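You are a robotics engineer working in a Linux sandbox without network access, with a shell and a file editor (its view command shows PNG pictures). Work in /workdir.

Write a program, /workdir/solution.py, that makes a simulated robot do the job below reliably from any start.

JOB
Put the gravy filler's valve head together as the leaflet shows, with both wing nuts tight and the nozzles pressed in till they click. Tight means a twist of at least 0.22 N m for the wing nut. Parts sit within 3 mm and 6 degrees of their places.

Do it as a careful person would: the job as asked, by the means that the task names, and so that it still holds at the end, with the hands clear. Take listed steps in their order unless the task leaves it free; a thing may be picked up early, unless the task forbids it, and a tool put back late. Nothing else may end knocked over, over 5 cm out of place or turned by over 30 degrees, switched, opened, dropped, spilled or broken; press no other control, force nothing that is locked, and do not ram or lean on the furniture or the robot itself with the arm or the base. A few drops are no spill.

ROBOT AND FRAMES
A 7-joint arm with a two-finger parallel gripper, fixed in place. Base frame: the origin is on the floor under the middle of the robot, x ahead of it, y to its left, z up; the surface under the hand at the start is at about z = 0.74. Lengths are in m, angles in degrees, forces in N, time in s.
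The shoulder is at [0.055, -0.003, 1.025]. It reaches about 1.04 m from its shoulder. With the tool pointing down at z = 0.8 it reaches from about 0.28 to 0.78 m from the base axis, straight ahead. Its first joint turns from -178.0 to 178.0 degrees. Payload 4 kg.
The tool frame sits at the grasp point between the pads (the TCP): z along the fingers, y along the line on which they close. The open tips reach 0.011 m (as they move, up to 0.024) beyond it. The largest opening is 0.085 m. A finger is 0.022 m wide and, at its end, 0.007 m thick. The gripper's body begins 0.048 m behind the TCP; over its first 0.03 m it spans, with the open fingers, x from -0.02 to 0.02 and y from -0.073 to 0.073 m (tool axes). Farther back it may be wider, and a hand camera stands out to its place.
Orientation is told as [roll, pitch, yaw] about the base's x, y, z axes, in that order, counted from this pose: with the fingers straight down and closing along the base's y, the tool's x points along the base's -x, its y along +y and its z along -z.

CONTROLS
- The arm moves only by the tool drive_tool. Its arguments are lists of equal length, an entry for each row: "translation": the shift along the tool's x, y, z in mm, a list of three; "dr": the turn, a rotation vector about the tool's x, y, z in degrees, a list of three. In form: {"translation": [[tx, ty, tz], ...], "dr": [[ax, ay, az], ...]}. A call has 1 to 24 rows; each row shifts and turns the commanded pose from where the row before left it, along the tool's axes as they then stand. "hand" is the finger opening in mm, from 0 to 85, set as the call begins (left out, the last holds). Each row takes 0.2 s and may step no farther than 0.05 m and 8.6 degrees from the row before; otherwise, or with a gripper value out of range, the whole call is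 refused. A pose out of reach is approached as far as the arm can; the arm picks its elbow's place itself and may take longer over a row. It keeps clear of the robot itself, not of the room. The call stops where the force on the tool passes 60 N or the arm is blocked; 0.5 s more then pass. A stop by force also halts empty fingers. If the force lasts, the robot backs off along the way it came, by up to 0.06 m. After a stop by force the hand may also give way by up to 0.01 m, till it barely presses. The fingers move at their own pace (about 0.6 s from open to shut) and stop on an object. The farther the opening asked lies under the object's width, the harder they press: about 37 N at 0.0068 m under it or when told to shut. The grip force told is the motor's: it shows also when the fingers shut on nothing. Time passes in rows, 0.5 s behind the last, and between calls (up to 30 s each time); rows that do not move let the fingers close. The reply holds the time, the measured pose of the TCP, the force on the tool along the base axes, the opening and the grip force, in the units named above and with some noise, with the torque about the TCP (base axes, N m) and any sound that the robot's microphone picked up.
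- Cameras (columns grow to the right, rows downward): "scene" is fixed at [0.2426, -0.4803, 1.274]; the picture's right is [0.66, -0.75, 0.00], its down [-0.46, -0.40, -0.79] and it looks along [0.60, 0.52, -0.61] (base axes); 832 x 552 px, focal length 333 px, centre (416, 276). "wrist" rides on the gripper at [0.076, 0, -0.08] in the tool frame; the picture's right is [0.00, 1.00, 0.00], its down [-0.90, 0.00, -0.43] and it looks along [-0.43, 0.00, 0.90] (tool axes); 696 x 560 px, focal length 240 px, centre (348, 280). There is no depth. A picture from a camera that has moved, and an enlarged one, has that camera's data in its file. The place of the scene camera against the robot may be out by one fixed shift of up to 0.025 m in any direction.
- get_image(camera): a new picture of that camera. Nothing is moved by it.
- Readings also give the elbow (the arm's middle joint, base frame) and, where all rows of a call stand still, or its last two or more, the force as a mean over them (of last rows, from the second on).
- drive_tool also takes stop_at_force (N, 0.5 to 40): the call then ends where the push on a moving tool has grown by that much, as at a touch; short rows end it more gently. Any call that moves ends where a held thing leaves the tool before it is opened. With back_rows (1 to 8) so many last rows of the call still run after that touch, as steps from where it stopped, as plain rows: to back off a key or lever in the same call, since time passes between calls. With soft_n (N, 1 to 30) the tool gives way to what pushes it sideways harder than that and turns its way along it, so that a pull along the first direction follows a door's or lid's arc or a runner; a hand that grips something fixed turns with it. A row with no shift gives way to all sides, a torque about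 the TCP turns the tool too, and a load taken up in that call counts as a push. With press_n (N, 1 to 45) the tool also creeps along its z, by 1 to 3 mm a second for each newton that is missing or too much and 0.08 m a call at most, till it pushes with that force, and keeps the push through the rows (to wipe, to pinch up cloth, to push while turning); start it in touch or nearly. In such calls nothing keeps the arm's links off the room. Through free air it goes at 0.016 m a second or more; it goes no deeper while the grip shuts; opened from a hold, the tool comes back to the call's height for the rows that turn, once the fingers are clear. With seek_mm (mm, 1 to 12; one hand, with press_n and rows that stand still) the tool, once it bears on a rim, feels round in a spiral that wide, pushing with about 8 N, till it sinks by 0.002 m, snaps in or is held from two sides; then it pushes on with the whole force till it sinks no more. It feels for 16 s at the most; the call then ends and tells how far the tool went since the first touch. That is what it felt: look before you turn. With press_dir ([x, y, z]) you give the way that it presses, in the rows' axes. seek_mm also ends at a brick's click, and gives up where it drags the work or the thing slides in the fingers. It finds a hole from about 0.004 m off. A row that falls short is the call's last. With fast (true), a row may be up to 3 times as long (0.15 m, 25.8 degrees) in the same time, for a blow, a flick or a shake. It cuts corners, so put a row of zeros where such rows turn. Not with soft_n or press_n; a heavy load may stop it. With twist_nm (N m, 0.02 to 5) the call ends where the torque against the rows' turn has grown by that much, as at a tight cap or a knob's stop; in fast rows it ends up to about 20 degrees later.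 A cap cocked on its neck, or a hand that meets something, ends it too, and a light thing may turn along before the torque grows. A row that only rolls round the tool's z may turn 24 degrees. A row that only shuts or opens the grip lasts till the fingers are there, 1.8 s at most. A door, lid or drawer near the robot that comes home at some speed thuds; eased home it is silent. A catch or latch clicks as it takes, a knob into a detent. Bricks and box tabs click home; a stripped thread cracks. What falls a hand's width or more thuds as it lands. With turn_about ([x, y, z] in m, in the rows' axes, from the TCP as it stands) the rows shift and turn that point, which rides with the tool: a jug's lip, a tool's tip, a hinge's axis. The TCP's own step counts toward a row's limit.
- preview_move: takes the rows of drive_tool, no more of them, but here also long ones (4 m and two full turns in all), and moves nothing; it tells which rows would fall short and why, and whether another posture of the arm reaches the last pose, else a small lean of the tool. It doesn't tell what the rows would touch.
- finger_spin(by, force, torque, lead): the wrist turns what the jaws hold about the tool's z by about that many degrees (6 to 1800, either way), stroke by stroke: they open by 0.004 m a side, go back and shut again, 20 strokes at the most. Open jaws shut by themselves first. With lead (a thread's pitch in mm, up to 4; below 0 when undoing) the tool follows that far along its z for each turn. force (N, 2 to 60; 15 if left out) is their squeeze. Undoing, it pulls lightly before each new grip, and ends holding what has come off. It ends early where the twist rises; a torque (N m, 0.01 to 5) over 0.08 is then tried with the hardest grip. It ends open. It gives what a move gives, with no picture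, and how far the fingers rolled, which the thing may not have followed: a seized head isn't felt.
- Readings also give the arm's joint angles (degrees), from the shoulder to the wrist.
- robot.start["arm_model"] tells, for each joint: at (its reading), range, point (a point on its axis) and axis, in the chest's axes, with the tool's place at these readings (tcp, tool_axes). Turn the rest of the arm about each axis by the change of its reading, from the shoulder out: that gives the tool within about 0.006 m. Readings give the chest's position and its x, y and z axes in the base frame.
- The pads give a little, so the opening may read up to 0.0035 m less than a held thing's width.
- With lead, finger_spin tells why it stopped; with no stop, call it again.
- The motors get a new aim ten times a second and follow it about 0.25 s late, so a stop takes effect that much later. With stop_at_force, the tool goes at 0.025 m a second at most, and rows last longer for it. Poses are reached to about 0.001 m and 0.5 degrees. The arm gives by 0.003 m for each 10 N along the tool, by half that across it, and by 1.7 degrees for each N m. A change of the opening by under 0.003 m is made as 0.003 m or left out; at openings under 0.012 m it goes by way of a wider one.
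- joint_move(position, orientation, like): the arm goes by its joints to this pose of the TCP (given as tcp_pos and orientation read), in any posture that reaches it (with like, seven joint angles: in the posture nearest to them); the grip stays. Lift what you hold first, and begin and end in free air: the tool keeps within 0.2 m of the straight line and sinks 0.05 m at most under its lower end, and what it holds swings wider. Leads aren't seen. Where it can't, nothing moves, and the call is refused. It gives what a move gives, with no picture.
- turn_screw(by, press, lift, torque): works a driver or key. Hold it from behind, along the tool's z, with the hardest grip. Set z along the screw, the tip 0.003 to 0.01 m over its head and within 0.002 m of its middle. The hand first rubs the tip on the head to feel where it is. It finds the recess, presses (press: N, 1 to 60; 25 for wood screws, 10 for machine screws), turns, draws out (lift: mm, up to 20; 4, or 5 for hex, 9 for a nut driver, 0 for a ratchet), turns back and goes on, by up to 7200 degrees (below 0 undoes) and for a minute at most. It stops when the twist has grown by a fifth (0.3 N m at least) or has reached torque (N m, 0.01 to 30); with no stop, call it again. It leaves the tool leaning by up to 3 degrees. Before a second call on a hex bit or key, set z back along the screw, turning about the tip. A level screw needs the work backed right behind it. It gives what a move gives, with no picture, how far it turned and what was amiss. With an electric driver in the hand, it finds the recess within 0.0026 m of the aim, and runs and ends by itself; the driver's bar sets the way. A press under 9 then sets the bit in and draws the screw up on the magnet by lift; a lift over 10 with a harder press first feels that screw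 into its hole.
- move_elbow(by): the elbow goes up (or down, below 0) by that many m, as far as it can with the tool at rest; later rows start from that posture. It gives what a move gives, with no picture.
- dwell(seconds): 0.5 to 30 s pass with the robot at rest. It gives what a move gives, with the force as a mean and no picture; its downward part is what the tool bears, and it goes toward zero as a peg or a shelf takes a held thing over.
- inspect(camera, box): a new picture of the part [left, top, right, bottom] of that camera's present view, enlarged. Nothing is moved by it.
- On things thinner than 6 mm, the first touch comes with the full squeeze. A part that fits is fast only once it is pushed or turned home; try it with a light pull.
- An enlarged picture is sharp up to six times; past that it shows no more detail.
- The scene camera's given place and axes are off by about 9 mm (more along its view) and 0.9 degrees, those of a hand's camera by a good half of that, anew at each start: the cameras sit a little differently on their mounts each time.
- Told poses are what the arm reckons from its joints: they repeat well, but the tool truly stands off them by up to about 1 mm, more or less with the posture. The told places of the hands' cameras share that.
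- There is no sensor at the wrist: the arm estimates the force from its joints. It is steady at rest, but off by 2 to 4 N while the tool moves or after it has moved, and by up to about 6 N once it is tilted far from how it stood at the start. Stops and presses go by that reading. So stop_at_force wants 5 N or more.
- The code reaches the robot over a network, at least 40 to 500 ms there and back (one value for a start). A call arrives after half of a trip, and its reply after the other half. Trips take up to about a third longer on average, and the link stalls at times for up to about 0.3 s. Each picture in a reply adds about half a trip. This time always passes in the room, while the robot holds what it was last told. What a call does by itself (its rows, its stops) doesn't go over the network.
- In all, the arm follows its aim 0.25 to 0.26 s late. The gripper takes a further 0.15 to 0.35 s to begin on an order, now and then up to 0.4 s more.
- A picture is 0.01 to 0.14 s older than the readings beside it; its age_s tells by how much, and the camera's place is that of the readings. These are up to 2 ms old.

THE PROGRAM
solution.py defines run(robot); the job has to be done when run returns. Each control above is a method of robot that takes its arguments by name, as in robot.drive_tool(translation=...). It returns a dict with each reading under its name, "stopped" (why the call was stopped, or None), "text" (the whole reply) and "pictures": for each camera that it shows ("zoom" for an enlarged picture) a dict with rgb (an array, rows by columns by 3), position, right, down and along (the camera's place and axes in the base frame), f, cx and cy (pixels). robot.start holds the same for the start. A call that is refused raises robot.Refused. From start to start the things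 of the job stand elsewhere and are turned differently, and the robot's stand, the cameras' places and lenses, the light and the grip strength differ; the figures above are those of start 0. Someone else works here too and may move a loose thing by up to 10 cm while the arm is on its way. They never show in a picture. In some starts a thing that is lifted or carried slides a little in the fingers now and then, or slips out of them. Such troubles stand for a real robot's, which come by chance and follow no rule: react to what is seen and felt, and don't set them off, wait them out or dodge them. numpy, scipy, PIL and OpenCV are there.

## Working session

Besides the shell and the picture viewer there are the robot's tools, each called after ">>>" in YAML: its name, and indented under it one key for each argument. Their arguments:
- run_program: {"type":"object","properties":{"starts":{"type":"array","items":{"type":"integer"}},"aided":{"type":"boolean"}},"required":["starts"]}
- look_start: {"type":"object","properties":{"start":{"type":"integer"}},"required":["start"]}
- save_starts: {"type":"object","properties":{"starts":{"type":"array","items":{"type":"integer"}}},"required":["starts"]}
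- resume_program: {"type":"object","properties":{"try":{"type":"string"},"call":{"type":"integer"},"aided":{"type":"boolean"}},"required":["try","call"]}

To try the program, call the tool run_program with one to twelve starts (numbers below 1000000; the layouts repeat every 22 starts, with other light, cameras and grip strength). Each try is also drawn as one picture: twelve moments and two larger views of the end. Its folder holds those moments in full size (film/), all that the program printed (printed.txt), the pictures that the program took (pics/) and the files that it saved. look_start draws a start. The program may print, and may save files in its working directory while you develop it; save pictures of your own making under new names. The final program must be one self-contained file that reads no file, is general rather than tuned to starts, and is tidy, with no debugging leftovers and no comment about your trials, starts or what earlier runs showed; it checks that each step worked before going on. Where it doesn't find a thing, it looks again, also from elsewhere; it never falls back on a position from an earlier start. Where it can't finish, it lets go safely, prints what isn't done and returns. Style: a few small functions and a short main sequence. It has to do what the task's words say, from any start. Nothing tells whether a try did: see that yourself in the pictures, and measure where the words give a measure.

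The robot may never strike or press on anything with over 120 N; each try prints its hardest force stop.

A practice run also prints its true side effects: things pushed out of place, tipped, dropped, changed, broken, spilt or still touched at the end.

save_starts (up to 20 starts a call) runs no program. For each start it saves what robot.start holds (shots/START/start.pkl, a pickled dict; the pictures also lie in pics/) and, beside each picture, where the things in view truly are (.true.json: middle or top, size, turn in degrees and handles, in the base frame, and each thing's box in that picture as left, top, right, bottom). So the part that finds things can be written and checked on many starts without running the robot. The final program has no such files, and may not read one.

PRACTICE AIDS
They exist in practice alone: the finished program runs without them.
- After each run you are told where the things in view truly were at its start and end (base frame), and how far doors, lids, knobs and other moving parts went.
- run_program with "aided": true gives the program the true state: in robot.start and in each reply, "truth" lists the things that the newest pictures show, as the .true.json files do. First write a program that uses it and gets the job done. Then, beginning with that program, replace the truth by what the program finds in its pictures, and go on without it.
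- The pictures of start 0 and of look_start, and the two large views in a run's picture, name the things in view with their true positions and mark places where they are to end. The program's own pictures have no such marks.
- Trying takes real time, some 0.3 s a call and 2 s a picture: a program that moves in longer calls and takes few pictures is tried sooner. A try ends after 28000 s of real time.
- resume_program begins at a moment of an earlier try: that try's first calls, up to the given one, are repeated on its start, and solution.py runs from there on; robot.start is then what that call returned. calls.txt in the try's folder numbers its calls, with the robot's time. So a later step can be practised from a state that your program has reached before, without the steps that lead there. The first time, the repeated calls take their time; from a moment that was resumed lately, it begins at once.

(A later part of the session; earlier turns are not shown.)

View /workdir/pics/m1.png

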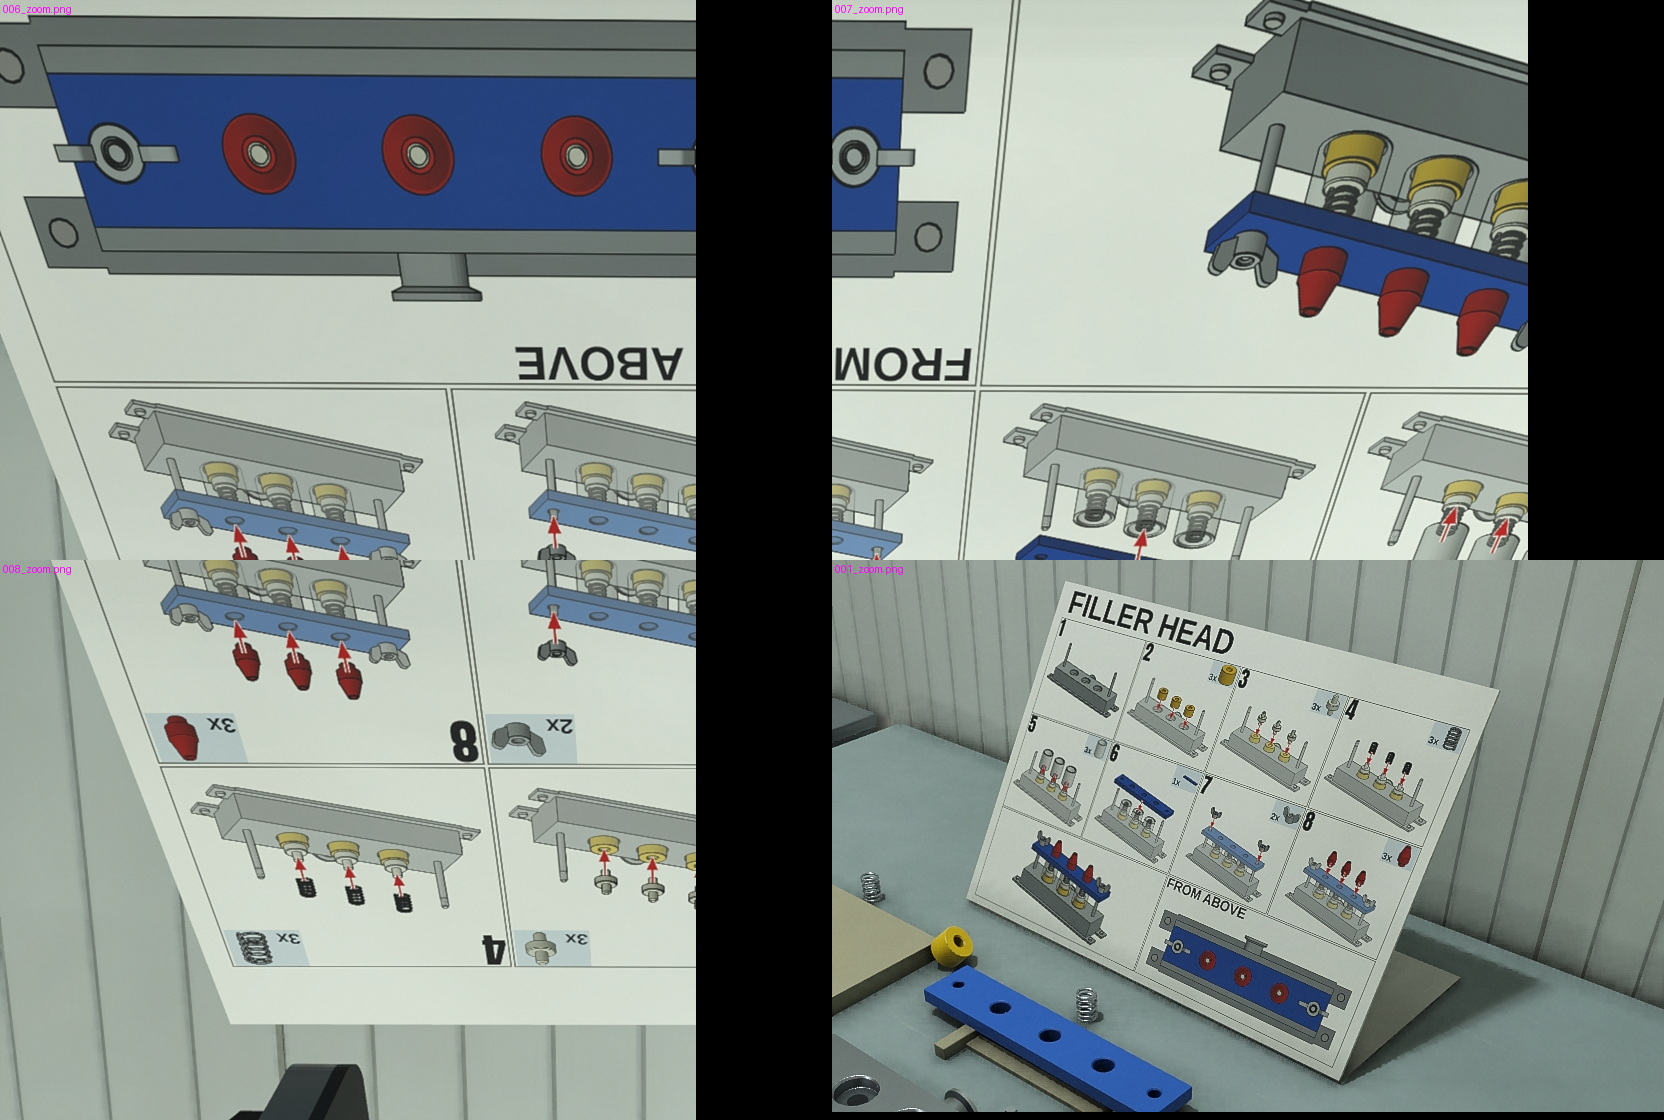

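```bash
cd /workdir && cat src/20_shapes.py src/30_vision.py src/35_search.py; awk 'length>125' src/*.py | wc -l
```

```text
# ---------------------------------------------------------------- shapes

SPACING = 2.0   # between samples along an edge


def along_edge(a, b):
    """Evenly spaced points on a straight edge, and its direction at each."""
    a, b = np.asarray(a, float), np.asarray(b, float)
    n = max(1, round(np.linalg.norm(b - a) / SPACING))
    return a + np.outer((np.arange(n) + 0.5) / n, b - a), np.tile(unit(b - a), (n, 1))


def ring(radius, z, x=0.0):
    t = np.linspace(0, 2 * np.pi, max(12, round(2 * np.pi * radius / SPACING)), endpoint=False)
    return np.c_[x + radius * np.cos(t), radius * np.sin(t), z + 0 * t], np.c_[-np.sin(t), np.cos(t), 0 * t]


def polygon(corners):
    return [along_edge(a, b) for a, b in zip(corners, np.roll(corners, -1, axis=0))]


class Lathe:
    """A turned solid about an upright axis at x; its profiles are (radius, z), bottom to top."""

    def __init__(self, outside, bore=(), x=0.0):
        self.outside, self.bore, self.x = np.array(outside, float), np.array(bore, float), x
        self.edges = [ring(r, z, x) for r, z in [*outside, *bore]]

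    def holds(self, P, skin=0.15):
        r, z = np.hypot(P[..., 0] - self.x, P[..., 1]), P[..., 2]
        radius, height = self.outside.T
        inside = (z > height[0] + skin) & (z < height[-1] - skin) & (r < np.interp(z, height, radius) - skin)
        if len(self.bore):
            inside &= r > np.interp(z, self.bore[:, 1], self.bore[:, 0]) + skin
        return inside

    def limbs(self, eyes):
        """The side outlines as each eye sees them: points, directions and whether they exist."""
        eyes = eyes - self.x * X
        far, facing = np.hypot(eyes[:, :1], eyes[:, 1:2]) + 1e-6, np.arctan2(eyes[:, 1:2], eyes[:, :1])
        for (r0, z0), (r1, z1) in zip(self.outside, self.outside[1:]):
            if z1 - z0 < SPACING:
                continue
            r, z = along_edge((r0, z0), (r1, z1))[0].T
            slope = (r1 - r0) / (z1 - z0)
            cosine = (r0 + slope * (eyes[:, 2:] - z0)) / far
            for side in (-1, 1):
                t = facing + side * np.arccos(np.clip(cosine, -1, 1)) + 0 * r
                yield (np.stack([self.x + r * np.cos(t), r * np.sin(t), z + 0 * t], -1),
                       unit(np.stack([slope * np.cos(t), slope * np.sin(t), 1 + 0 * t], -1)),
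                       np.abs(cosine + 0 * r) < 1)


class Slab:
    """A convex (x, z) outline, given anticlockwise, from -half to half in y."""

    def __init__(self, outline, half):
        self.outline, self.half = np.array(outline, float), half
        self.edges = [e for y in (-half, half) for e in polygon(np.insert(self.outline, 1, y, axis=1))]

    def holds(self, P, skin=0.15):
        inside = np.abs(P[..., 1]) < self.half - skin
        for a, (dx, dz) in zip(self.outline, unit(np.roll(self.outline, -1, axis=0) - self.outline)):
            inside &= dx * (P[..., 2] - a[1]) - dz * (P[..., 0] - a[0]) > skin
        return inside

    def limbs(self, eyes):
        return ()


class Block:
    """A box, from its ranges along x, y and z."""

    def __init__(self, x, y, z):
        self.low, self.high = np.sort([x, y, z], axis=1).T
        self.edges = [e for h in z for e in polygon([(x[i], y[j], h) for i, j in ((0, 0), (1, 0), (1, 1), (0, 1))])]

    def holds(self, P, skin=0.15):
        return ((P > self.low + skin) & (P < self.high - skin)).all(-1)

    def limbs(self, eyes):
        return ()


def skin_points(solid, spacing):
    """Points all over a solid's surface."""
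    corners = np.concatenate([points for points, _ in solid.edges])
    axes = [np.linspace(a, b, 2 + int((b - a) / spacing)) for a, b in zip(corners.min(0), corners.max(0))]
    grid = np.stack(np.meshgrid(*axes), -1)
    inside = solid.holds(grid, -0.3)
    return np.float32(grid[inside & ~ndimage.binary_erosion(inside)])


class Shape:
    """Solids less hollows, with further edges marked; `clear` is how much of a hidden edge shows through."""

    def __init__(self, solids=(), hollows=(), marks=(), clear=0.0):
        self.solids, self.hollows, self.clear = solids, hollows, clear
        edges = [e for solid in (*solids, *hollows) for e in solid.edges] + list(marks)
        self.points, self.directions = (np.concatenate(part) for part in zip(*edges))
        self.radius = np.linalg.norm(self.points, axis=1).max()

    def cloud(self):
        return np.concatenate([skin_points(solid, 1.0 if self.radius < 50 else 1.6) for solid in self.solids])

    def holds(self, P, skin=0.15):
        inside = np.zeros(P.shape[:-1], bool)
        for solid in self.solids:
            inside |= solid.holds(P, skin)
        for hollow in self.hollows:
            inside &= ~hollow.holds(P, -skin)
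        return inside

    def outline(self, poses, eye):
        """For a stack of poses: the edge points, their directions and how well the eye sees each."""
        eyes = apply(inv(poses), eye[None])[:, 0]
        shape = (len(poses),) + self.points.shape
        sets = [(np.broadcast_to(self.points, shape), np.broadcast_to(self.directions, shape), np.ones(shape[:2], bool))]
        sets += [limb for solid in self.solids for limb in solid.limbs(eyes)]
        P, D, real = (np.concatenate(part, axis=1) for part in zip(*sets))
        ray = unit(eyes[:, None] - P)
        steps = np.float32([0.7, 1.7, 3.5, 6.5, 11, 17, 25])[:, None, None, None]
        hidden = self.holds(np.float32(P) + steps * np.float32(ray)).any(axis=0)
        shows = real * np.where(hidden, self.clear, 1.0) * np.linalg.norm(np.cross(D, ray), axis=-1)
        side = unit(np.cross(eyes, [0.6, 0.7, 0.4]))
        across = ray @ np.stack([side, np.cross(eyes, side) / np.linalg.norm(eyes, axis=1)[:, None]], -1)
        shows /= np.maximum(crowding(across * np.linalg.norm(eyes, axis=1)[:, None, None] / SPACING, shows), 1)
        return apply(poses, P), D @ np.swapaxes(poses[:, :3, :3], 1, 2), shows


def crowding(xy, weights):
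    """For stacks of points, the sum of the weights in the unit square that each lies in."""
    keys = np.floor(xy) @ (1, 1e4) + 1e8 * np.arange(len(xy))[:, None]
    square = np.unique(keys.ravel(), return_inverse=True)[1]
    return np.bincount(square, weights.ravel())[square].reshape(weights.shape)


def mirrored(half):
    """A profile that is the same at both ends, from its upper half."""
    return [(r, -z) for r, z in reversed(half)] + half


# ---------------------------------------------------------------- pictures

class View:
    """A picture, with its camera's pose as told and as corrected. `free` marks the pixels that count."""

    def __init__(self, picture):
        axes = np.column_stack([picture[k] for k in ("right", "down", "along")])
        self.told = self.camera = pose(Rotation.from_matrix(axes).as_matrix(), 1000 * np.asarray(picture["position"]))
        self.f, self.centre = picture["f"], np.array([picture["cx"], picture["cy"]]) - 0.5
        self.rgb = np.asarray(picture["rgb"], np.uint8)
        self.log = np.log(np.float32(self.rgb) + 20)
        self.free = np.zeros(self.rgb.shape[:2], np.float32)
        self.free[3:-3, 3:-3] = 1
        self.slopes = {}

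    @property
    def eye(self):
        return self.camera[:3, 3]

    def project(self, P):
        q = (P - self.eye) @ self.camera[:3, :3]
        return self.centre + self.f * q[..., :2] / np.maximum(q[..., 2:], 1.0)

    def scale(self, P):
        """Pixels per mm at these points."""
        return self.f / np.maximum((P - self.eye) @ self.camera[:3, 2], 1.0)

    def sees(self, P):
        return sample(self.free, self.project(P)) > 0.99

    def soft(self, blur):
        return cv2.GaussianBlur(self.log, (0, 0), blur)

    def gradient(self, blur):
        """Colour slopes along the picture's two axes, and how large the grain makes them."""
        if blur not in self.slopes:
            gx, gy = sharp_slopes(self.soft(blur), round(4 * blur))
            self.slopes[blur] = gx, gy, np.percentile(np.sqrt((gx ** 2 + gy ** 2).sum(2))[::4, ::4], 40) + 0.001
        return self.slopes[blur]

    def keep_shared(self, other):
        """Keep only the edges that another picture shows in the same pixels."""
        for blur in (1.0, 2.0):
            (*own, grain), (*others, _) = self.gradient(blur), other.gradient(blur)
            weaker = np.square(own).sum((0, 3)) < np.square(others).sum((0, 3))
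            self.slopes[blur] = *np.where(weaker[..., None], own, others), grain


def sharp_slopes(image, stride):
    """An image's slopes along its two axes, less the broad ones that soft shadows make."""
    slopes = [cv2.Sobel(image, -1, *order, scale=1 / 8) for order in ((1, 0), (0, 1))]
    broad = [cv2.medianBlur(g[stride // 2::stride, stride // 2::stride], 5) for g in slopes]
    return [g - cv2.resize(b, g.shape[1::-1]) for g, b in zip(slopes, broad)]


def sample(image, uv):
    uv = np.float32(np.clip(uv, -9, 9999))
    flat = uv.reshape(-1, uv.shape[-2] if uv.ndim > 2 else 1, 2)
    return cv2.remap(image, flat, None, cv2.INTER_LINEAR).reshape(uv.shape[:-1] + image.shape[2:])


def match_edges(view, shape, T, reach):
    """Pair the model's edge points with the picture's edges up to `reach` off.

    Gives the points, the way in which each must move to cross its edge, how far, and two weights:
    how well the point should show, and how clear an edge was found."""
    P, D, shows = (a[0] for a in shape.outline(T[None], view.eye))
    P, D, shows = P[shows > 0.03], D[shows > 0.03], shows[shows > 0.03]
    across = unit(np.cross(D, P - view.eye))
    uv = view.project(P)
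    normal = unit(view.project(P + 0.1 * D) - uv) @ [[0, 1], [-1, 0]]
    rate = np.sum((view.project(P + 0.1 * across) - uv) * normal, 1) / 0.1
    reach = max(reach, 1.5 / np.median(np.abs(rate)))
    gx, gy, grain = view.gradient(1.0 if reach * np.median(np.abs(rate)) < 9 else 2.0)
    offsets = np.linspace(-reach, reach, 25)
    line = uv[:, None] + (rate[:, None] * offsets)[..., None] * normal[:, None]
    gx, gy, (nx, ny) = sample(gx, line), sample(gy, line), normal.T[:, :, None, None]
    strength = np.linalg.norm(gx * nx + gy * ny, axis=2) - np.linalg.norm(gy * nx - gx * ny, axis=2)
    before, here, after = strength[:, :-2], strength[:, 1:-1], strength[:, 2:]
    clear = np.where((here > before) & (here >= after) & (here > 0), here ** 2 / (here ** 2 + (2.5 * grain) ** 2), 0)
    best = np.arange(len(P)), np.argmax(clear * np.abs(here) ** 0.3 * np.exp(-1.5 * (offsets[1:-1] / reach) ** 2), 1)
    finer = 0.5 * (before - after)[best] / np.minimum((before - 2 * here + after)[best], -1e-9)
    return P, across, offsets[1:-1][best[1]] + np.clip(finer, -1, 1) * reach / 12, shows, clear[best] * view.sees(P)


def motion(step, about):
    """The rigid motion for a small shift and rotation vector about a point."""
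    R = Rotation.from_rotvec(step[3:]).as_matrix()
    return pose(R, about - R @ about + step[:3])


def robust_step(J, misses, weights, spread, stiffness, strain):
    """Least-squares step that discounts outliers and is pulled toward -strain by `stiffness`."""
    step = np.zeros(J.shape[1])
    for _ in range(4):
        w = weights / (1 + ((misses - J @ step) / spread) ** 2)
        step = np.linalg.solve(J.T @ (w[:, None] * J) + stiffness, J.T @ (w * misses) - stiffness @ strain)
    return step


# How firmly a fit is held back along and about x, y and z.
FREE = (0.01, 0.01, 0.03, 5, 5, 5)
LEVEL = (0.01, 0.01, 0.01, 1e7, 1e7, 5)
RESTING = (0.01, 0.01, 30, 300, 300, 5)
SLIDING = (0.01, 0.01, 1e4, 1e7, 1e7, 5)


def refine(views, shape, T, reaches=(3, 2, 1.3, 0.9, 0.6, 0.6), firm=FREE, axes=np.eye(3)):
    """Fit a pose to the edges in the views; `firm` holds it back along and about `axes`."""
    frame = np.kron(np.eye(2), axes)
    stiffness, start = frame @ np.diag(firm) @ frame.T, T
    for reach in reaches:
        P, across, misses, shows, clear = map(np.concatenate, zip(*(match_edges(v, shape, T, reach) for v in views)))
        strain = np.r_[T[:3, 3] - start[:3, 3], Rotation.from_matrix(T[:3, :3] @ start[:3, :3].T).as_rotvec()]
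        J = np.c_[across, np.cross(P - T[:3, 3], across)]
        T = motion(robust_step(J, misses, shows * clear, reach / 3, stiffness, strain), T[:3, 3]) @ T
    return T


def agreement(view, shape, T, unseen=0.0):
    """The share of the model's edges that the picture shows; those out of sight count against it by `unseen`."""
    P, _, misses, shows, clear = match_edges(view, shape, T, 0.8)
    spread = max(0.35, 0.7 / view.scale(T[:3, 3]))
    found = np.sum(shows * clear * np.exp(-0.5 * (misses / spread) ** 2))
    return float(found / (np.sum(shows * np.where(view.sees(P), 1, unseen)) + 1e-6))


class EdgeMap:
    """A view's edges laid on a level plane, as complex numbers: clearness at twice the edge's angle."""

    def __init__(self, view, centre, half, cell):
        self.view, self.centre, self.cell, self.half = view, np.array(centre, float), cell, round(half / cell)
        steps = (np.arange(4 * self.half) - 2 * self.half - 0.5) * cell / 2
        uv = view.project(np.float32(self.centre + steps[:, None, None] * Y + steps[:, None] * X))
        blur = max(0.7, 0.3 * cell * view.scale(self.centre))
        self.flat = sample(view.soft(round(blur, 1)), uv)
        gx, gy = sharp_slopes(self.flat, 4)
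        tensor, free = np.sum((gy - 1j * gx) ** 2, axis=2), sample(view.free, uv) > 0.99
        grain = np.percentile(np.abs(tensor[free]), 40) + 1.5e-6 if free.any() else 1.0
        edges = (free * tensor / (np.abs(tensor) + 12 * grain)).reshape(2 * self.half, 2, -1, 2).mean((1, 3))
        self.field = np.complex64(ndimage.gaussian_filter(edges, 0.6))

    def cells(self, P):
        """Where the rays through these points meet the plane, as column + 1j * row."""
        eye = self.view.eye
        Q = (eye + (P - eye) * (self.centre[2] - eye[2]) / (P[..., 2:] - eye[2]) - self.centre) / self.cell
        return Q[..., 0] + 1j * Q[..., 1] + self.half * (1 + 1j)

    def search(self, shape, poses, reach, count=1):
        """Slide the poses level by up to `reach`; gives the places where an outline fits best, as (score, pose)."""
        P, D, shows = shape.outline(poses, self.view.eye)
        at = self.cells(P)
        way = self.cells(P + 0.01 * D) - at
        weights = shows * np.exp(2j * np.angle(way)) / shows.sum(1, keepdims=True)
        at = np.stack([np.rint(at.imag), np.rint(at.real)]).astype(int)
        n, low, high = round(reach / self.cell), at.min((1, 2)), at.max((1, 2))
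        size = [fft.next_fast_len(s) for s in high - low + 2 * n + 1]
        rows, columns = (np.clip(np.arange(s) + a - n, 0, 2 * self.half - 1) for s, a in zip(size, low))
        spectrum = fft.fft2(self.field[rows[:, None], columns])
        fits = np.zeros((len(poses), 2 * n + 1, 2 * n + 1), np.float32)
        for i in range(len(poses)):
            template = np.zeros(size, np.complex64)
            np.add.at(template, (at[0, i] - low[0], at[1, i] - low[1]), weights[i])
            fits[i] = fft.ifft2(spectrum * fft.fft2(template).conj()).real[:2 * n + 1, :2 * n + 1]
        best = fits.max(0)
        peaks = np.argwhere(best == ndimage.maximum_filter(best, 7))
        stride = self.cell * (self.view.eye[2] - poses[0, 2, 3]) / (self.view.eye[2] - self.centre[2])
        return [(best[j, i], shifted(poses[fits[:, j, i].argmax()], stride * np.array([i - n, j - n, 0])))
                for j, i in peaks[np.argsort(-best[tuple(peaks.T)])[:count]]]


def spun(T, step, span=360):
    """The pose turned about the upright through its origin, in steps."""
    return pose(turn(Z, np.arange(0, span, step)) @ T[:3, :3], T[:3, 3])
3
```

```bash
cd /workdir && ls src && diff -r src src_034 && wc -l src/*.py && grep -n "stand twists" src/*.py; awk 'length>125 {print FILENAME": "FNR": "length}' src/*.py
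```

```text
10_geometry.py
20_shapes.py
25_parts.py
30_vision.py
35_search.py
40_things.py
50_arm.py
52_hand.py
60_body.py
65_bench.py
70_plan.py
80_moves.py
85_nuts.py
90_main.py
   93 src/10_geometry.py
  143 src/20_shapes.py
   34 src/25_parts.py
  127 src/30_vision.py
   49 src/35_search.py
  238 src/40_things.py
  151 src/50_arm.py
   84 src/52_hand.py
   75 src/60_body.py
  147 src/65_bench.py
  219 src/70_plan.py
  205 src/80_moves.py
  120 src/85_nuts.py
   57 src/90_main.py
 1742 total
src/85_nuts.py:84:        print(f"The wing nuts stand twists of {twists[-2]:.2f} and {twists[-1]:.2f} N m.")
src/50_arm.py: 48: 131
src/52_hand.py: 66: 127
src/70_plan.py: 171: 126
```

```bash
cd /workdir && sed -n 44,52p src/50_arm.py; echo ----; sed -n 62,70p src/52_hand.py; echo ----; sed -n 167,175p src/70_plan.py; echo ----; cat src/85_nuts.py src/90_main.py
```

```text
    return pose(turn(Z, np.add(yaw, 180)) @ turn(Y, tilt) @ DOWN, p)


class Arm:
    """The arm and gripper: the tool's measured pose `T`, the commanded `aim`, the clicks heard and whether anything went amiss."""

    def __init__(self, robot):
        self.robot, self.clicks, self.upset = robot, 0, False
        self.offsets = np.zeros(7)   # by how much the joints stand off their readings
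----
            cv2.fillConvexPoly(view.free, cv2.convexHull(np.int32(corners)), 0)
        return view

    def calibrate(self, fits, body):
        """Find the mount's error, the joints' offsets and the body's pose, from views paired with its pose in their frames."""
        seen = [(view, apply(fit, P), P) for view, fit in fits
                for P in [BODY.points[view.sees(apply(view.camera @ fit, BODY.points))][::8]]]

        def adopt(x):
----
    return aside if aside.cost < move.cost else move


def drag_shifts(bench, part):
    """Level shifts that are open to a hemmed-in or distant part: those after which it can be taken, else the most freeing."""
    relief, cloud = bench.relief(0, [part, bench.low[-1]] if part.kind is COVERS else [part]), part.cloud[::5]
    reliefs = bench.reliefs(part)
    low, tall = (ndimage.distance_transform_edt(relief.map < cloud[:, 2].min() + height) for height in (3, 35))

----


# ---------------------------------------------------------------- the wing nuts

PITCH = 1.25     # of the studs' thread
TIGHT = 0.45     # N m that a nut has to stand: twice what is asked, as a margin for the reading's noise
TWIST = 0.75     # N m at which a stroke ends, by the rougher reading of the moving arm
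PLAY = 20.0      # degrees that the pads slide round a nut's hub before they bear on its wings
HUB, SPAN = 18.7, 56.0   # across the hub, and an opening that clears the wings


def over_nut(nut, yaw):
    """The tool pointing down with its camera toward `yaw` and its fingertips beside a nut's hub."""
    return hand_pose(yaw, 0, nut.p + (fingertip(HUB) - 8) * Z)


def wrist_for(nut):
    """The last joint's angle that lines the pads up with a nut's wings and leaves room for a stroke."""
    return (heading(nut.T[:3, 0]) - heading(nut.p) + 60) % 180 - 60


def gauge(bench, nut):
    """See a nut on its stud from both sides of the cover; gives the gap between the two, or None if it is gone."""
    views = []
    for side in (-90, 90):
        bench.arm.travel(raised(over_nut(nut, heading(bench.body.T[:3, 1]) + side), HOVER + 6), hand=85)
        views.append(bench.camera.shoot(nut.p, 2.5))
    fits = [refine(views, NUT, matches(views[0], NUT, spun(pose(p=nut.p + up * Z), 6, 180), 4, 0.7)[0][1],
                   (2, 1.3, 0.9, 0.6, 0.6), (0.1, 0.1, 0.01, 1e3, 1e3, 1)) for up in (-3, 0, 3, 6)]
    score, T = max(((likeness(views, NUTS, T), T) for T in fits), key=first)
    if score < 0.3:
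        return bench.unfit(nut)
    nut.T = T
    hide(views, [nut])
    cover = refine(views, COVER, bench.those(COVERS)[0].T, (2, 1.3, 0.9, 0.6), (1, 1, 0.01, 1e7, 1e7, 1e5))
    return nut.p[2] - cover[2, 3] - 18.5


def stroke(arm, nut, degrees, pace):
    """Grip a nut, turn it clockwise and let go; gives the twist that it stood, read at rest against the open hand."""
    wrist = wrist_for(nut)
    arm.roll(posture(arm.aim)[6] - wrist, 23)
    arm.ease(over_nut(nut, heading(nut.p) + wrist))
    arm.grip(HUB - 10)
    arm.go(raised(arm.aim, -1))
    stop = arm.roll(degrees, pace, twist_nm=TWIST)
    turned = wrist - posture(arm.T)[6] - PLAY * bool(stop)
    nut.T = pose(turn(Z, -turned) @ nut.T[:3, :3], nut.p - turned / 360 * PITCH * Z)
    if stop:
        arm.roll(6, 2)   # a stop eases the twist, so it is taken up again
    loaded = arm.reply["wrist_torque"][2]
    arm.grip(SPAN)
    return loaded - arm.reply["wrist_torque"][2]


def screw(arm, nut, degrees, pace):
    """Turn a nut this far, `pace` degrees a row, or till it is tight; gives the twist that it stood last."""
    twist = 0.0
    arm.travel(raised(over_nut(nut, heading(nut.p) + wrist_for(nut)), 30), hand=SPAN)
    while degrees > 10 and twist < TIGHT:
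        share = min(degrees, wrist_for(nut) + 110, 180)
        twist, degrees = stroke(arm, nut, share, pace), degrees - share
    arm.go(raised(arm.aim, HOVER))
    return twist


def run_down(bench, nut):
    """Spin a nut well onto its stud, but not down to the cover, which it would lever up; tells whether it is there."""
    for _ in range(5):
        left = gauge(bench, nut)
        if left is None or left < 4.2:
            return left is not None
        screw(bench.arm, nut, 360 * min((left - 2) / PITCH, 4), 23)
    raise Trouble("a wing nut doesn't follow its thread")


def tighten(bench, nuts):
    """Run both nuts down, then turn them in turn, so that the cover stays level, till each is tight twice running."""
    if all(run_down(bench, nut) for nut in nuts):
        twists = [0.0] * 4
        for nut in nuts * 12:
            if min(twists[-4:]) < TIGHT:
                twists.append(screw(bench.arm, nut, 240, 5))
        print(f"The wing nuts stand twists of {twists[-2]:.2f} and {twists[-1]:.2f} N m.")
        for nut in nuts:
            left = gauge(bench, nut)
            nut.fast = min(twists[-4:]) >= TIGHT and left is not None and left < 2.2


# ---------------------------------------------------------------- the nozzles

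NOZZLE_HOME = 113.0   # the height of its middle above the table


def press(bench, nozzle):
    """Press on a nozzle with the shut fingertips, harder each time, till it clicks or is seen to be home."""
    arm, home = bench.arm, pose(p=np.r_[nozzle.p[:2], bench.table + NOZZLE_HOME])
    tool = hand_pose(heading(nozzle.p), 0, home[:3, 3] + (22 + fingertip(0)) * Z)
    arm.travel(raised(tool, 20), hand=0)
    clicks = arm.clicks
    for force in (30, 38, 45):
        arm.ease(tool, 2, 6)
        arm.follow([arm.aim] * 10, press_n=force)
        down = arm.T[2, 3] < tool[2, 3] + 2.5
        arm.go(raised(tool, 20), stride=10)
        if down and arm.clicks > clicks:
            break
    else:
        arm.go(raised(tool, HOVER), hand=85)
        if not in_place(bench, NOZZLES, home if down else nozzle.T):
            return bench.unfit(nozzle)
    if down:
        nozzle.T, nozzle.fast = home, True


def press_home(bench, nozzles):
    for nozzle in nozzles:
        if not nozzle.fast:
            press(bench, nozzle)
    print(f"Clicks heard from the nozzles: {bench.arm.clicks}.")


# ---------------------------------------------------------------- the job

@dataclass(frozen=True)
class Step:
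    """A kind of part, its places along the body, the height at which its middle comes to rest, and what makes it fast."""
    kind: Kind
    xs: tuple
    height: float
    fasten: object = None

    def done(self, bench):
        return sum(part.fast or not self.fasten for part in bench.those(self.kind)) == len(self.xs)

    def vacant(self, bench):
        places = [bench.body.T @ pose(p=(x, 0, self.height)) for x in self.xs]
        return [T for T in places if not any(spacing(part.p, T[:3, 3]) < 5 for part in bench.those(self.kind))]


LEAFLET_STEPS = [Step(SEATS, POCKETS, 41), Step(POPPETS, POCKETS, 57), Step(SPRINGS, POCKETS, 74.6),
                 Step(TUBES, POCKETS, 64.5), Step(COVERS, (0,), 95), Step(NUTS, STUDS, 121, tighten),
                 Step(NOZZLES, POCKETS, 117, press_home)]


def undone(bench):
    return [step for step in LEAFLET_STEPS if bench is None or not step.done(bench)]


def assemble(bench):
    """Work at the first of the leaflet's steps that isn't done, till there is none."""
    tries = collections.Counter()
    while steps := undone(bench):
        step, places = steps[0], steps[0].vacant(bench)
        tries[step, bool(places)] += 1
        if tries[step, bool(places)] > (30 if places else 4):
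            raise Trouble(f"a {step.kind.name} won't go home")
        if places:
            fit(bench, step.kind, places)
        else:
            step.fasten(bench, bench.those(step.kind))
        if bench.arm.upset:
            review(bench)


def run(robot):
    arm, bench = Arm(robot), None
    try:
        camera = Camera(arm)
        bench = Bench(camera, calibrate(camera, find_body(camera)))
        right_cover(bench)
        assemble(bench)
        print("The valve head is together: the wing nuts are tight and the nozzles are home.")
    except (Trouble, robot.Refused) as trouble:
        print(f"Stopped: {trouble}. Steps not done:", ", ".join(step.kind.name for step in undone(bench)))
    arm.put_down()
    arm.go(aloft(raised(arm.aim, 2 * HOVER)))
```

```bash
cd /workdir && python3 - <<'E'
import re
def sub(f,a,b):
    s=open(f).read(); assert s.count(a)==1,(f,a); open(f,'w').write(s.replace(a,b))
sub('src/85_nuts.py','The wing nuts stand twists of','The wing nuts took twists of')
sub('src/50_arm.py','"""The arm and gripper: the tool\'s measured pose `T`, the commanded `aim`, the clicks heard and whether anything went amiss."""','"""The arm and gripper: the tool\'s measured pose `T`, the commanded `aim`, the clicks heard, any upset."""')
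sub('src/52_hand.py','"""Find the mount\'s error, the joints\' offsets and the body\'s pose, from views paired with its pose in their frames."""','"""Find the mount\'s error, the joints\' offsets and the body\'s pose, from views paired with the body\'s fit."""')
sub('src/70_plan.py','"""Level shifts that are open to a hemmed-in or distant part: those after which it can be taken, else the most freeing."""','"""Level shifts open to a hemmed-in or distant part: those after which it can be taken, else the most freeing."""')
E
cat src/*.py > solution.py && python3 -c "import solution; print('ok')" && cp solution.py dev/final_035.py && cp -r src src_035 && wc solution.py && grep -nE "open\(|truth|pickle|np\.load|imwrite|imread|__file__|environ" solution.py; python3 -m pyflakes solution.py 2>/dev/null | head; head -30 solution.py
```

```text
ok
 1742 10889 82369 solution.py
"""Put the gravy filler's valve head together.

The wrist camera finds the body and the loose parts by fitting the edges of their shapes. Each part is
taken, looked at in the hand, put in and seen in its place, in the leaflet's order; then the wing nuts
are turned tight and the nozzles pressed home. Lengths are in mm, angles in degrees; poses are 4x4
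matrices in the base frame.
"""
import collections
import functools
import itertools
import operator
from dataclasses import dataclass, field

import cv2
import numpy as np
from scipy import fft, ndimage
from scipy.optimize import least_squares
from scipy.spatial.transform import Rotation

X, Y, Z = np.eye(3)


# ---------------------------------------------------------------- geometry

def unit(v):
    return v / np.maximum(np.linalg.norm(v, axis=-1, keepdims=True), 1e-9)


def turn(axis, degrees):
    """Rotation matrix about an axis; an array of angles gives a stack of them."""
```

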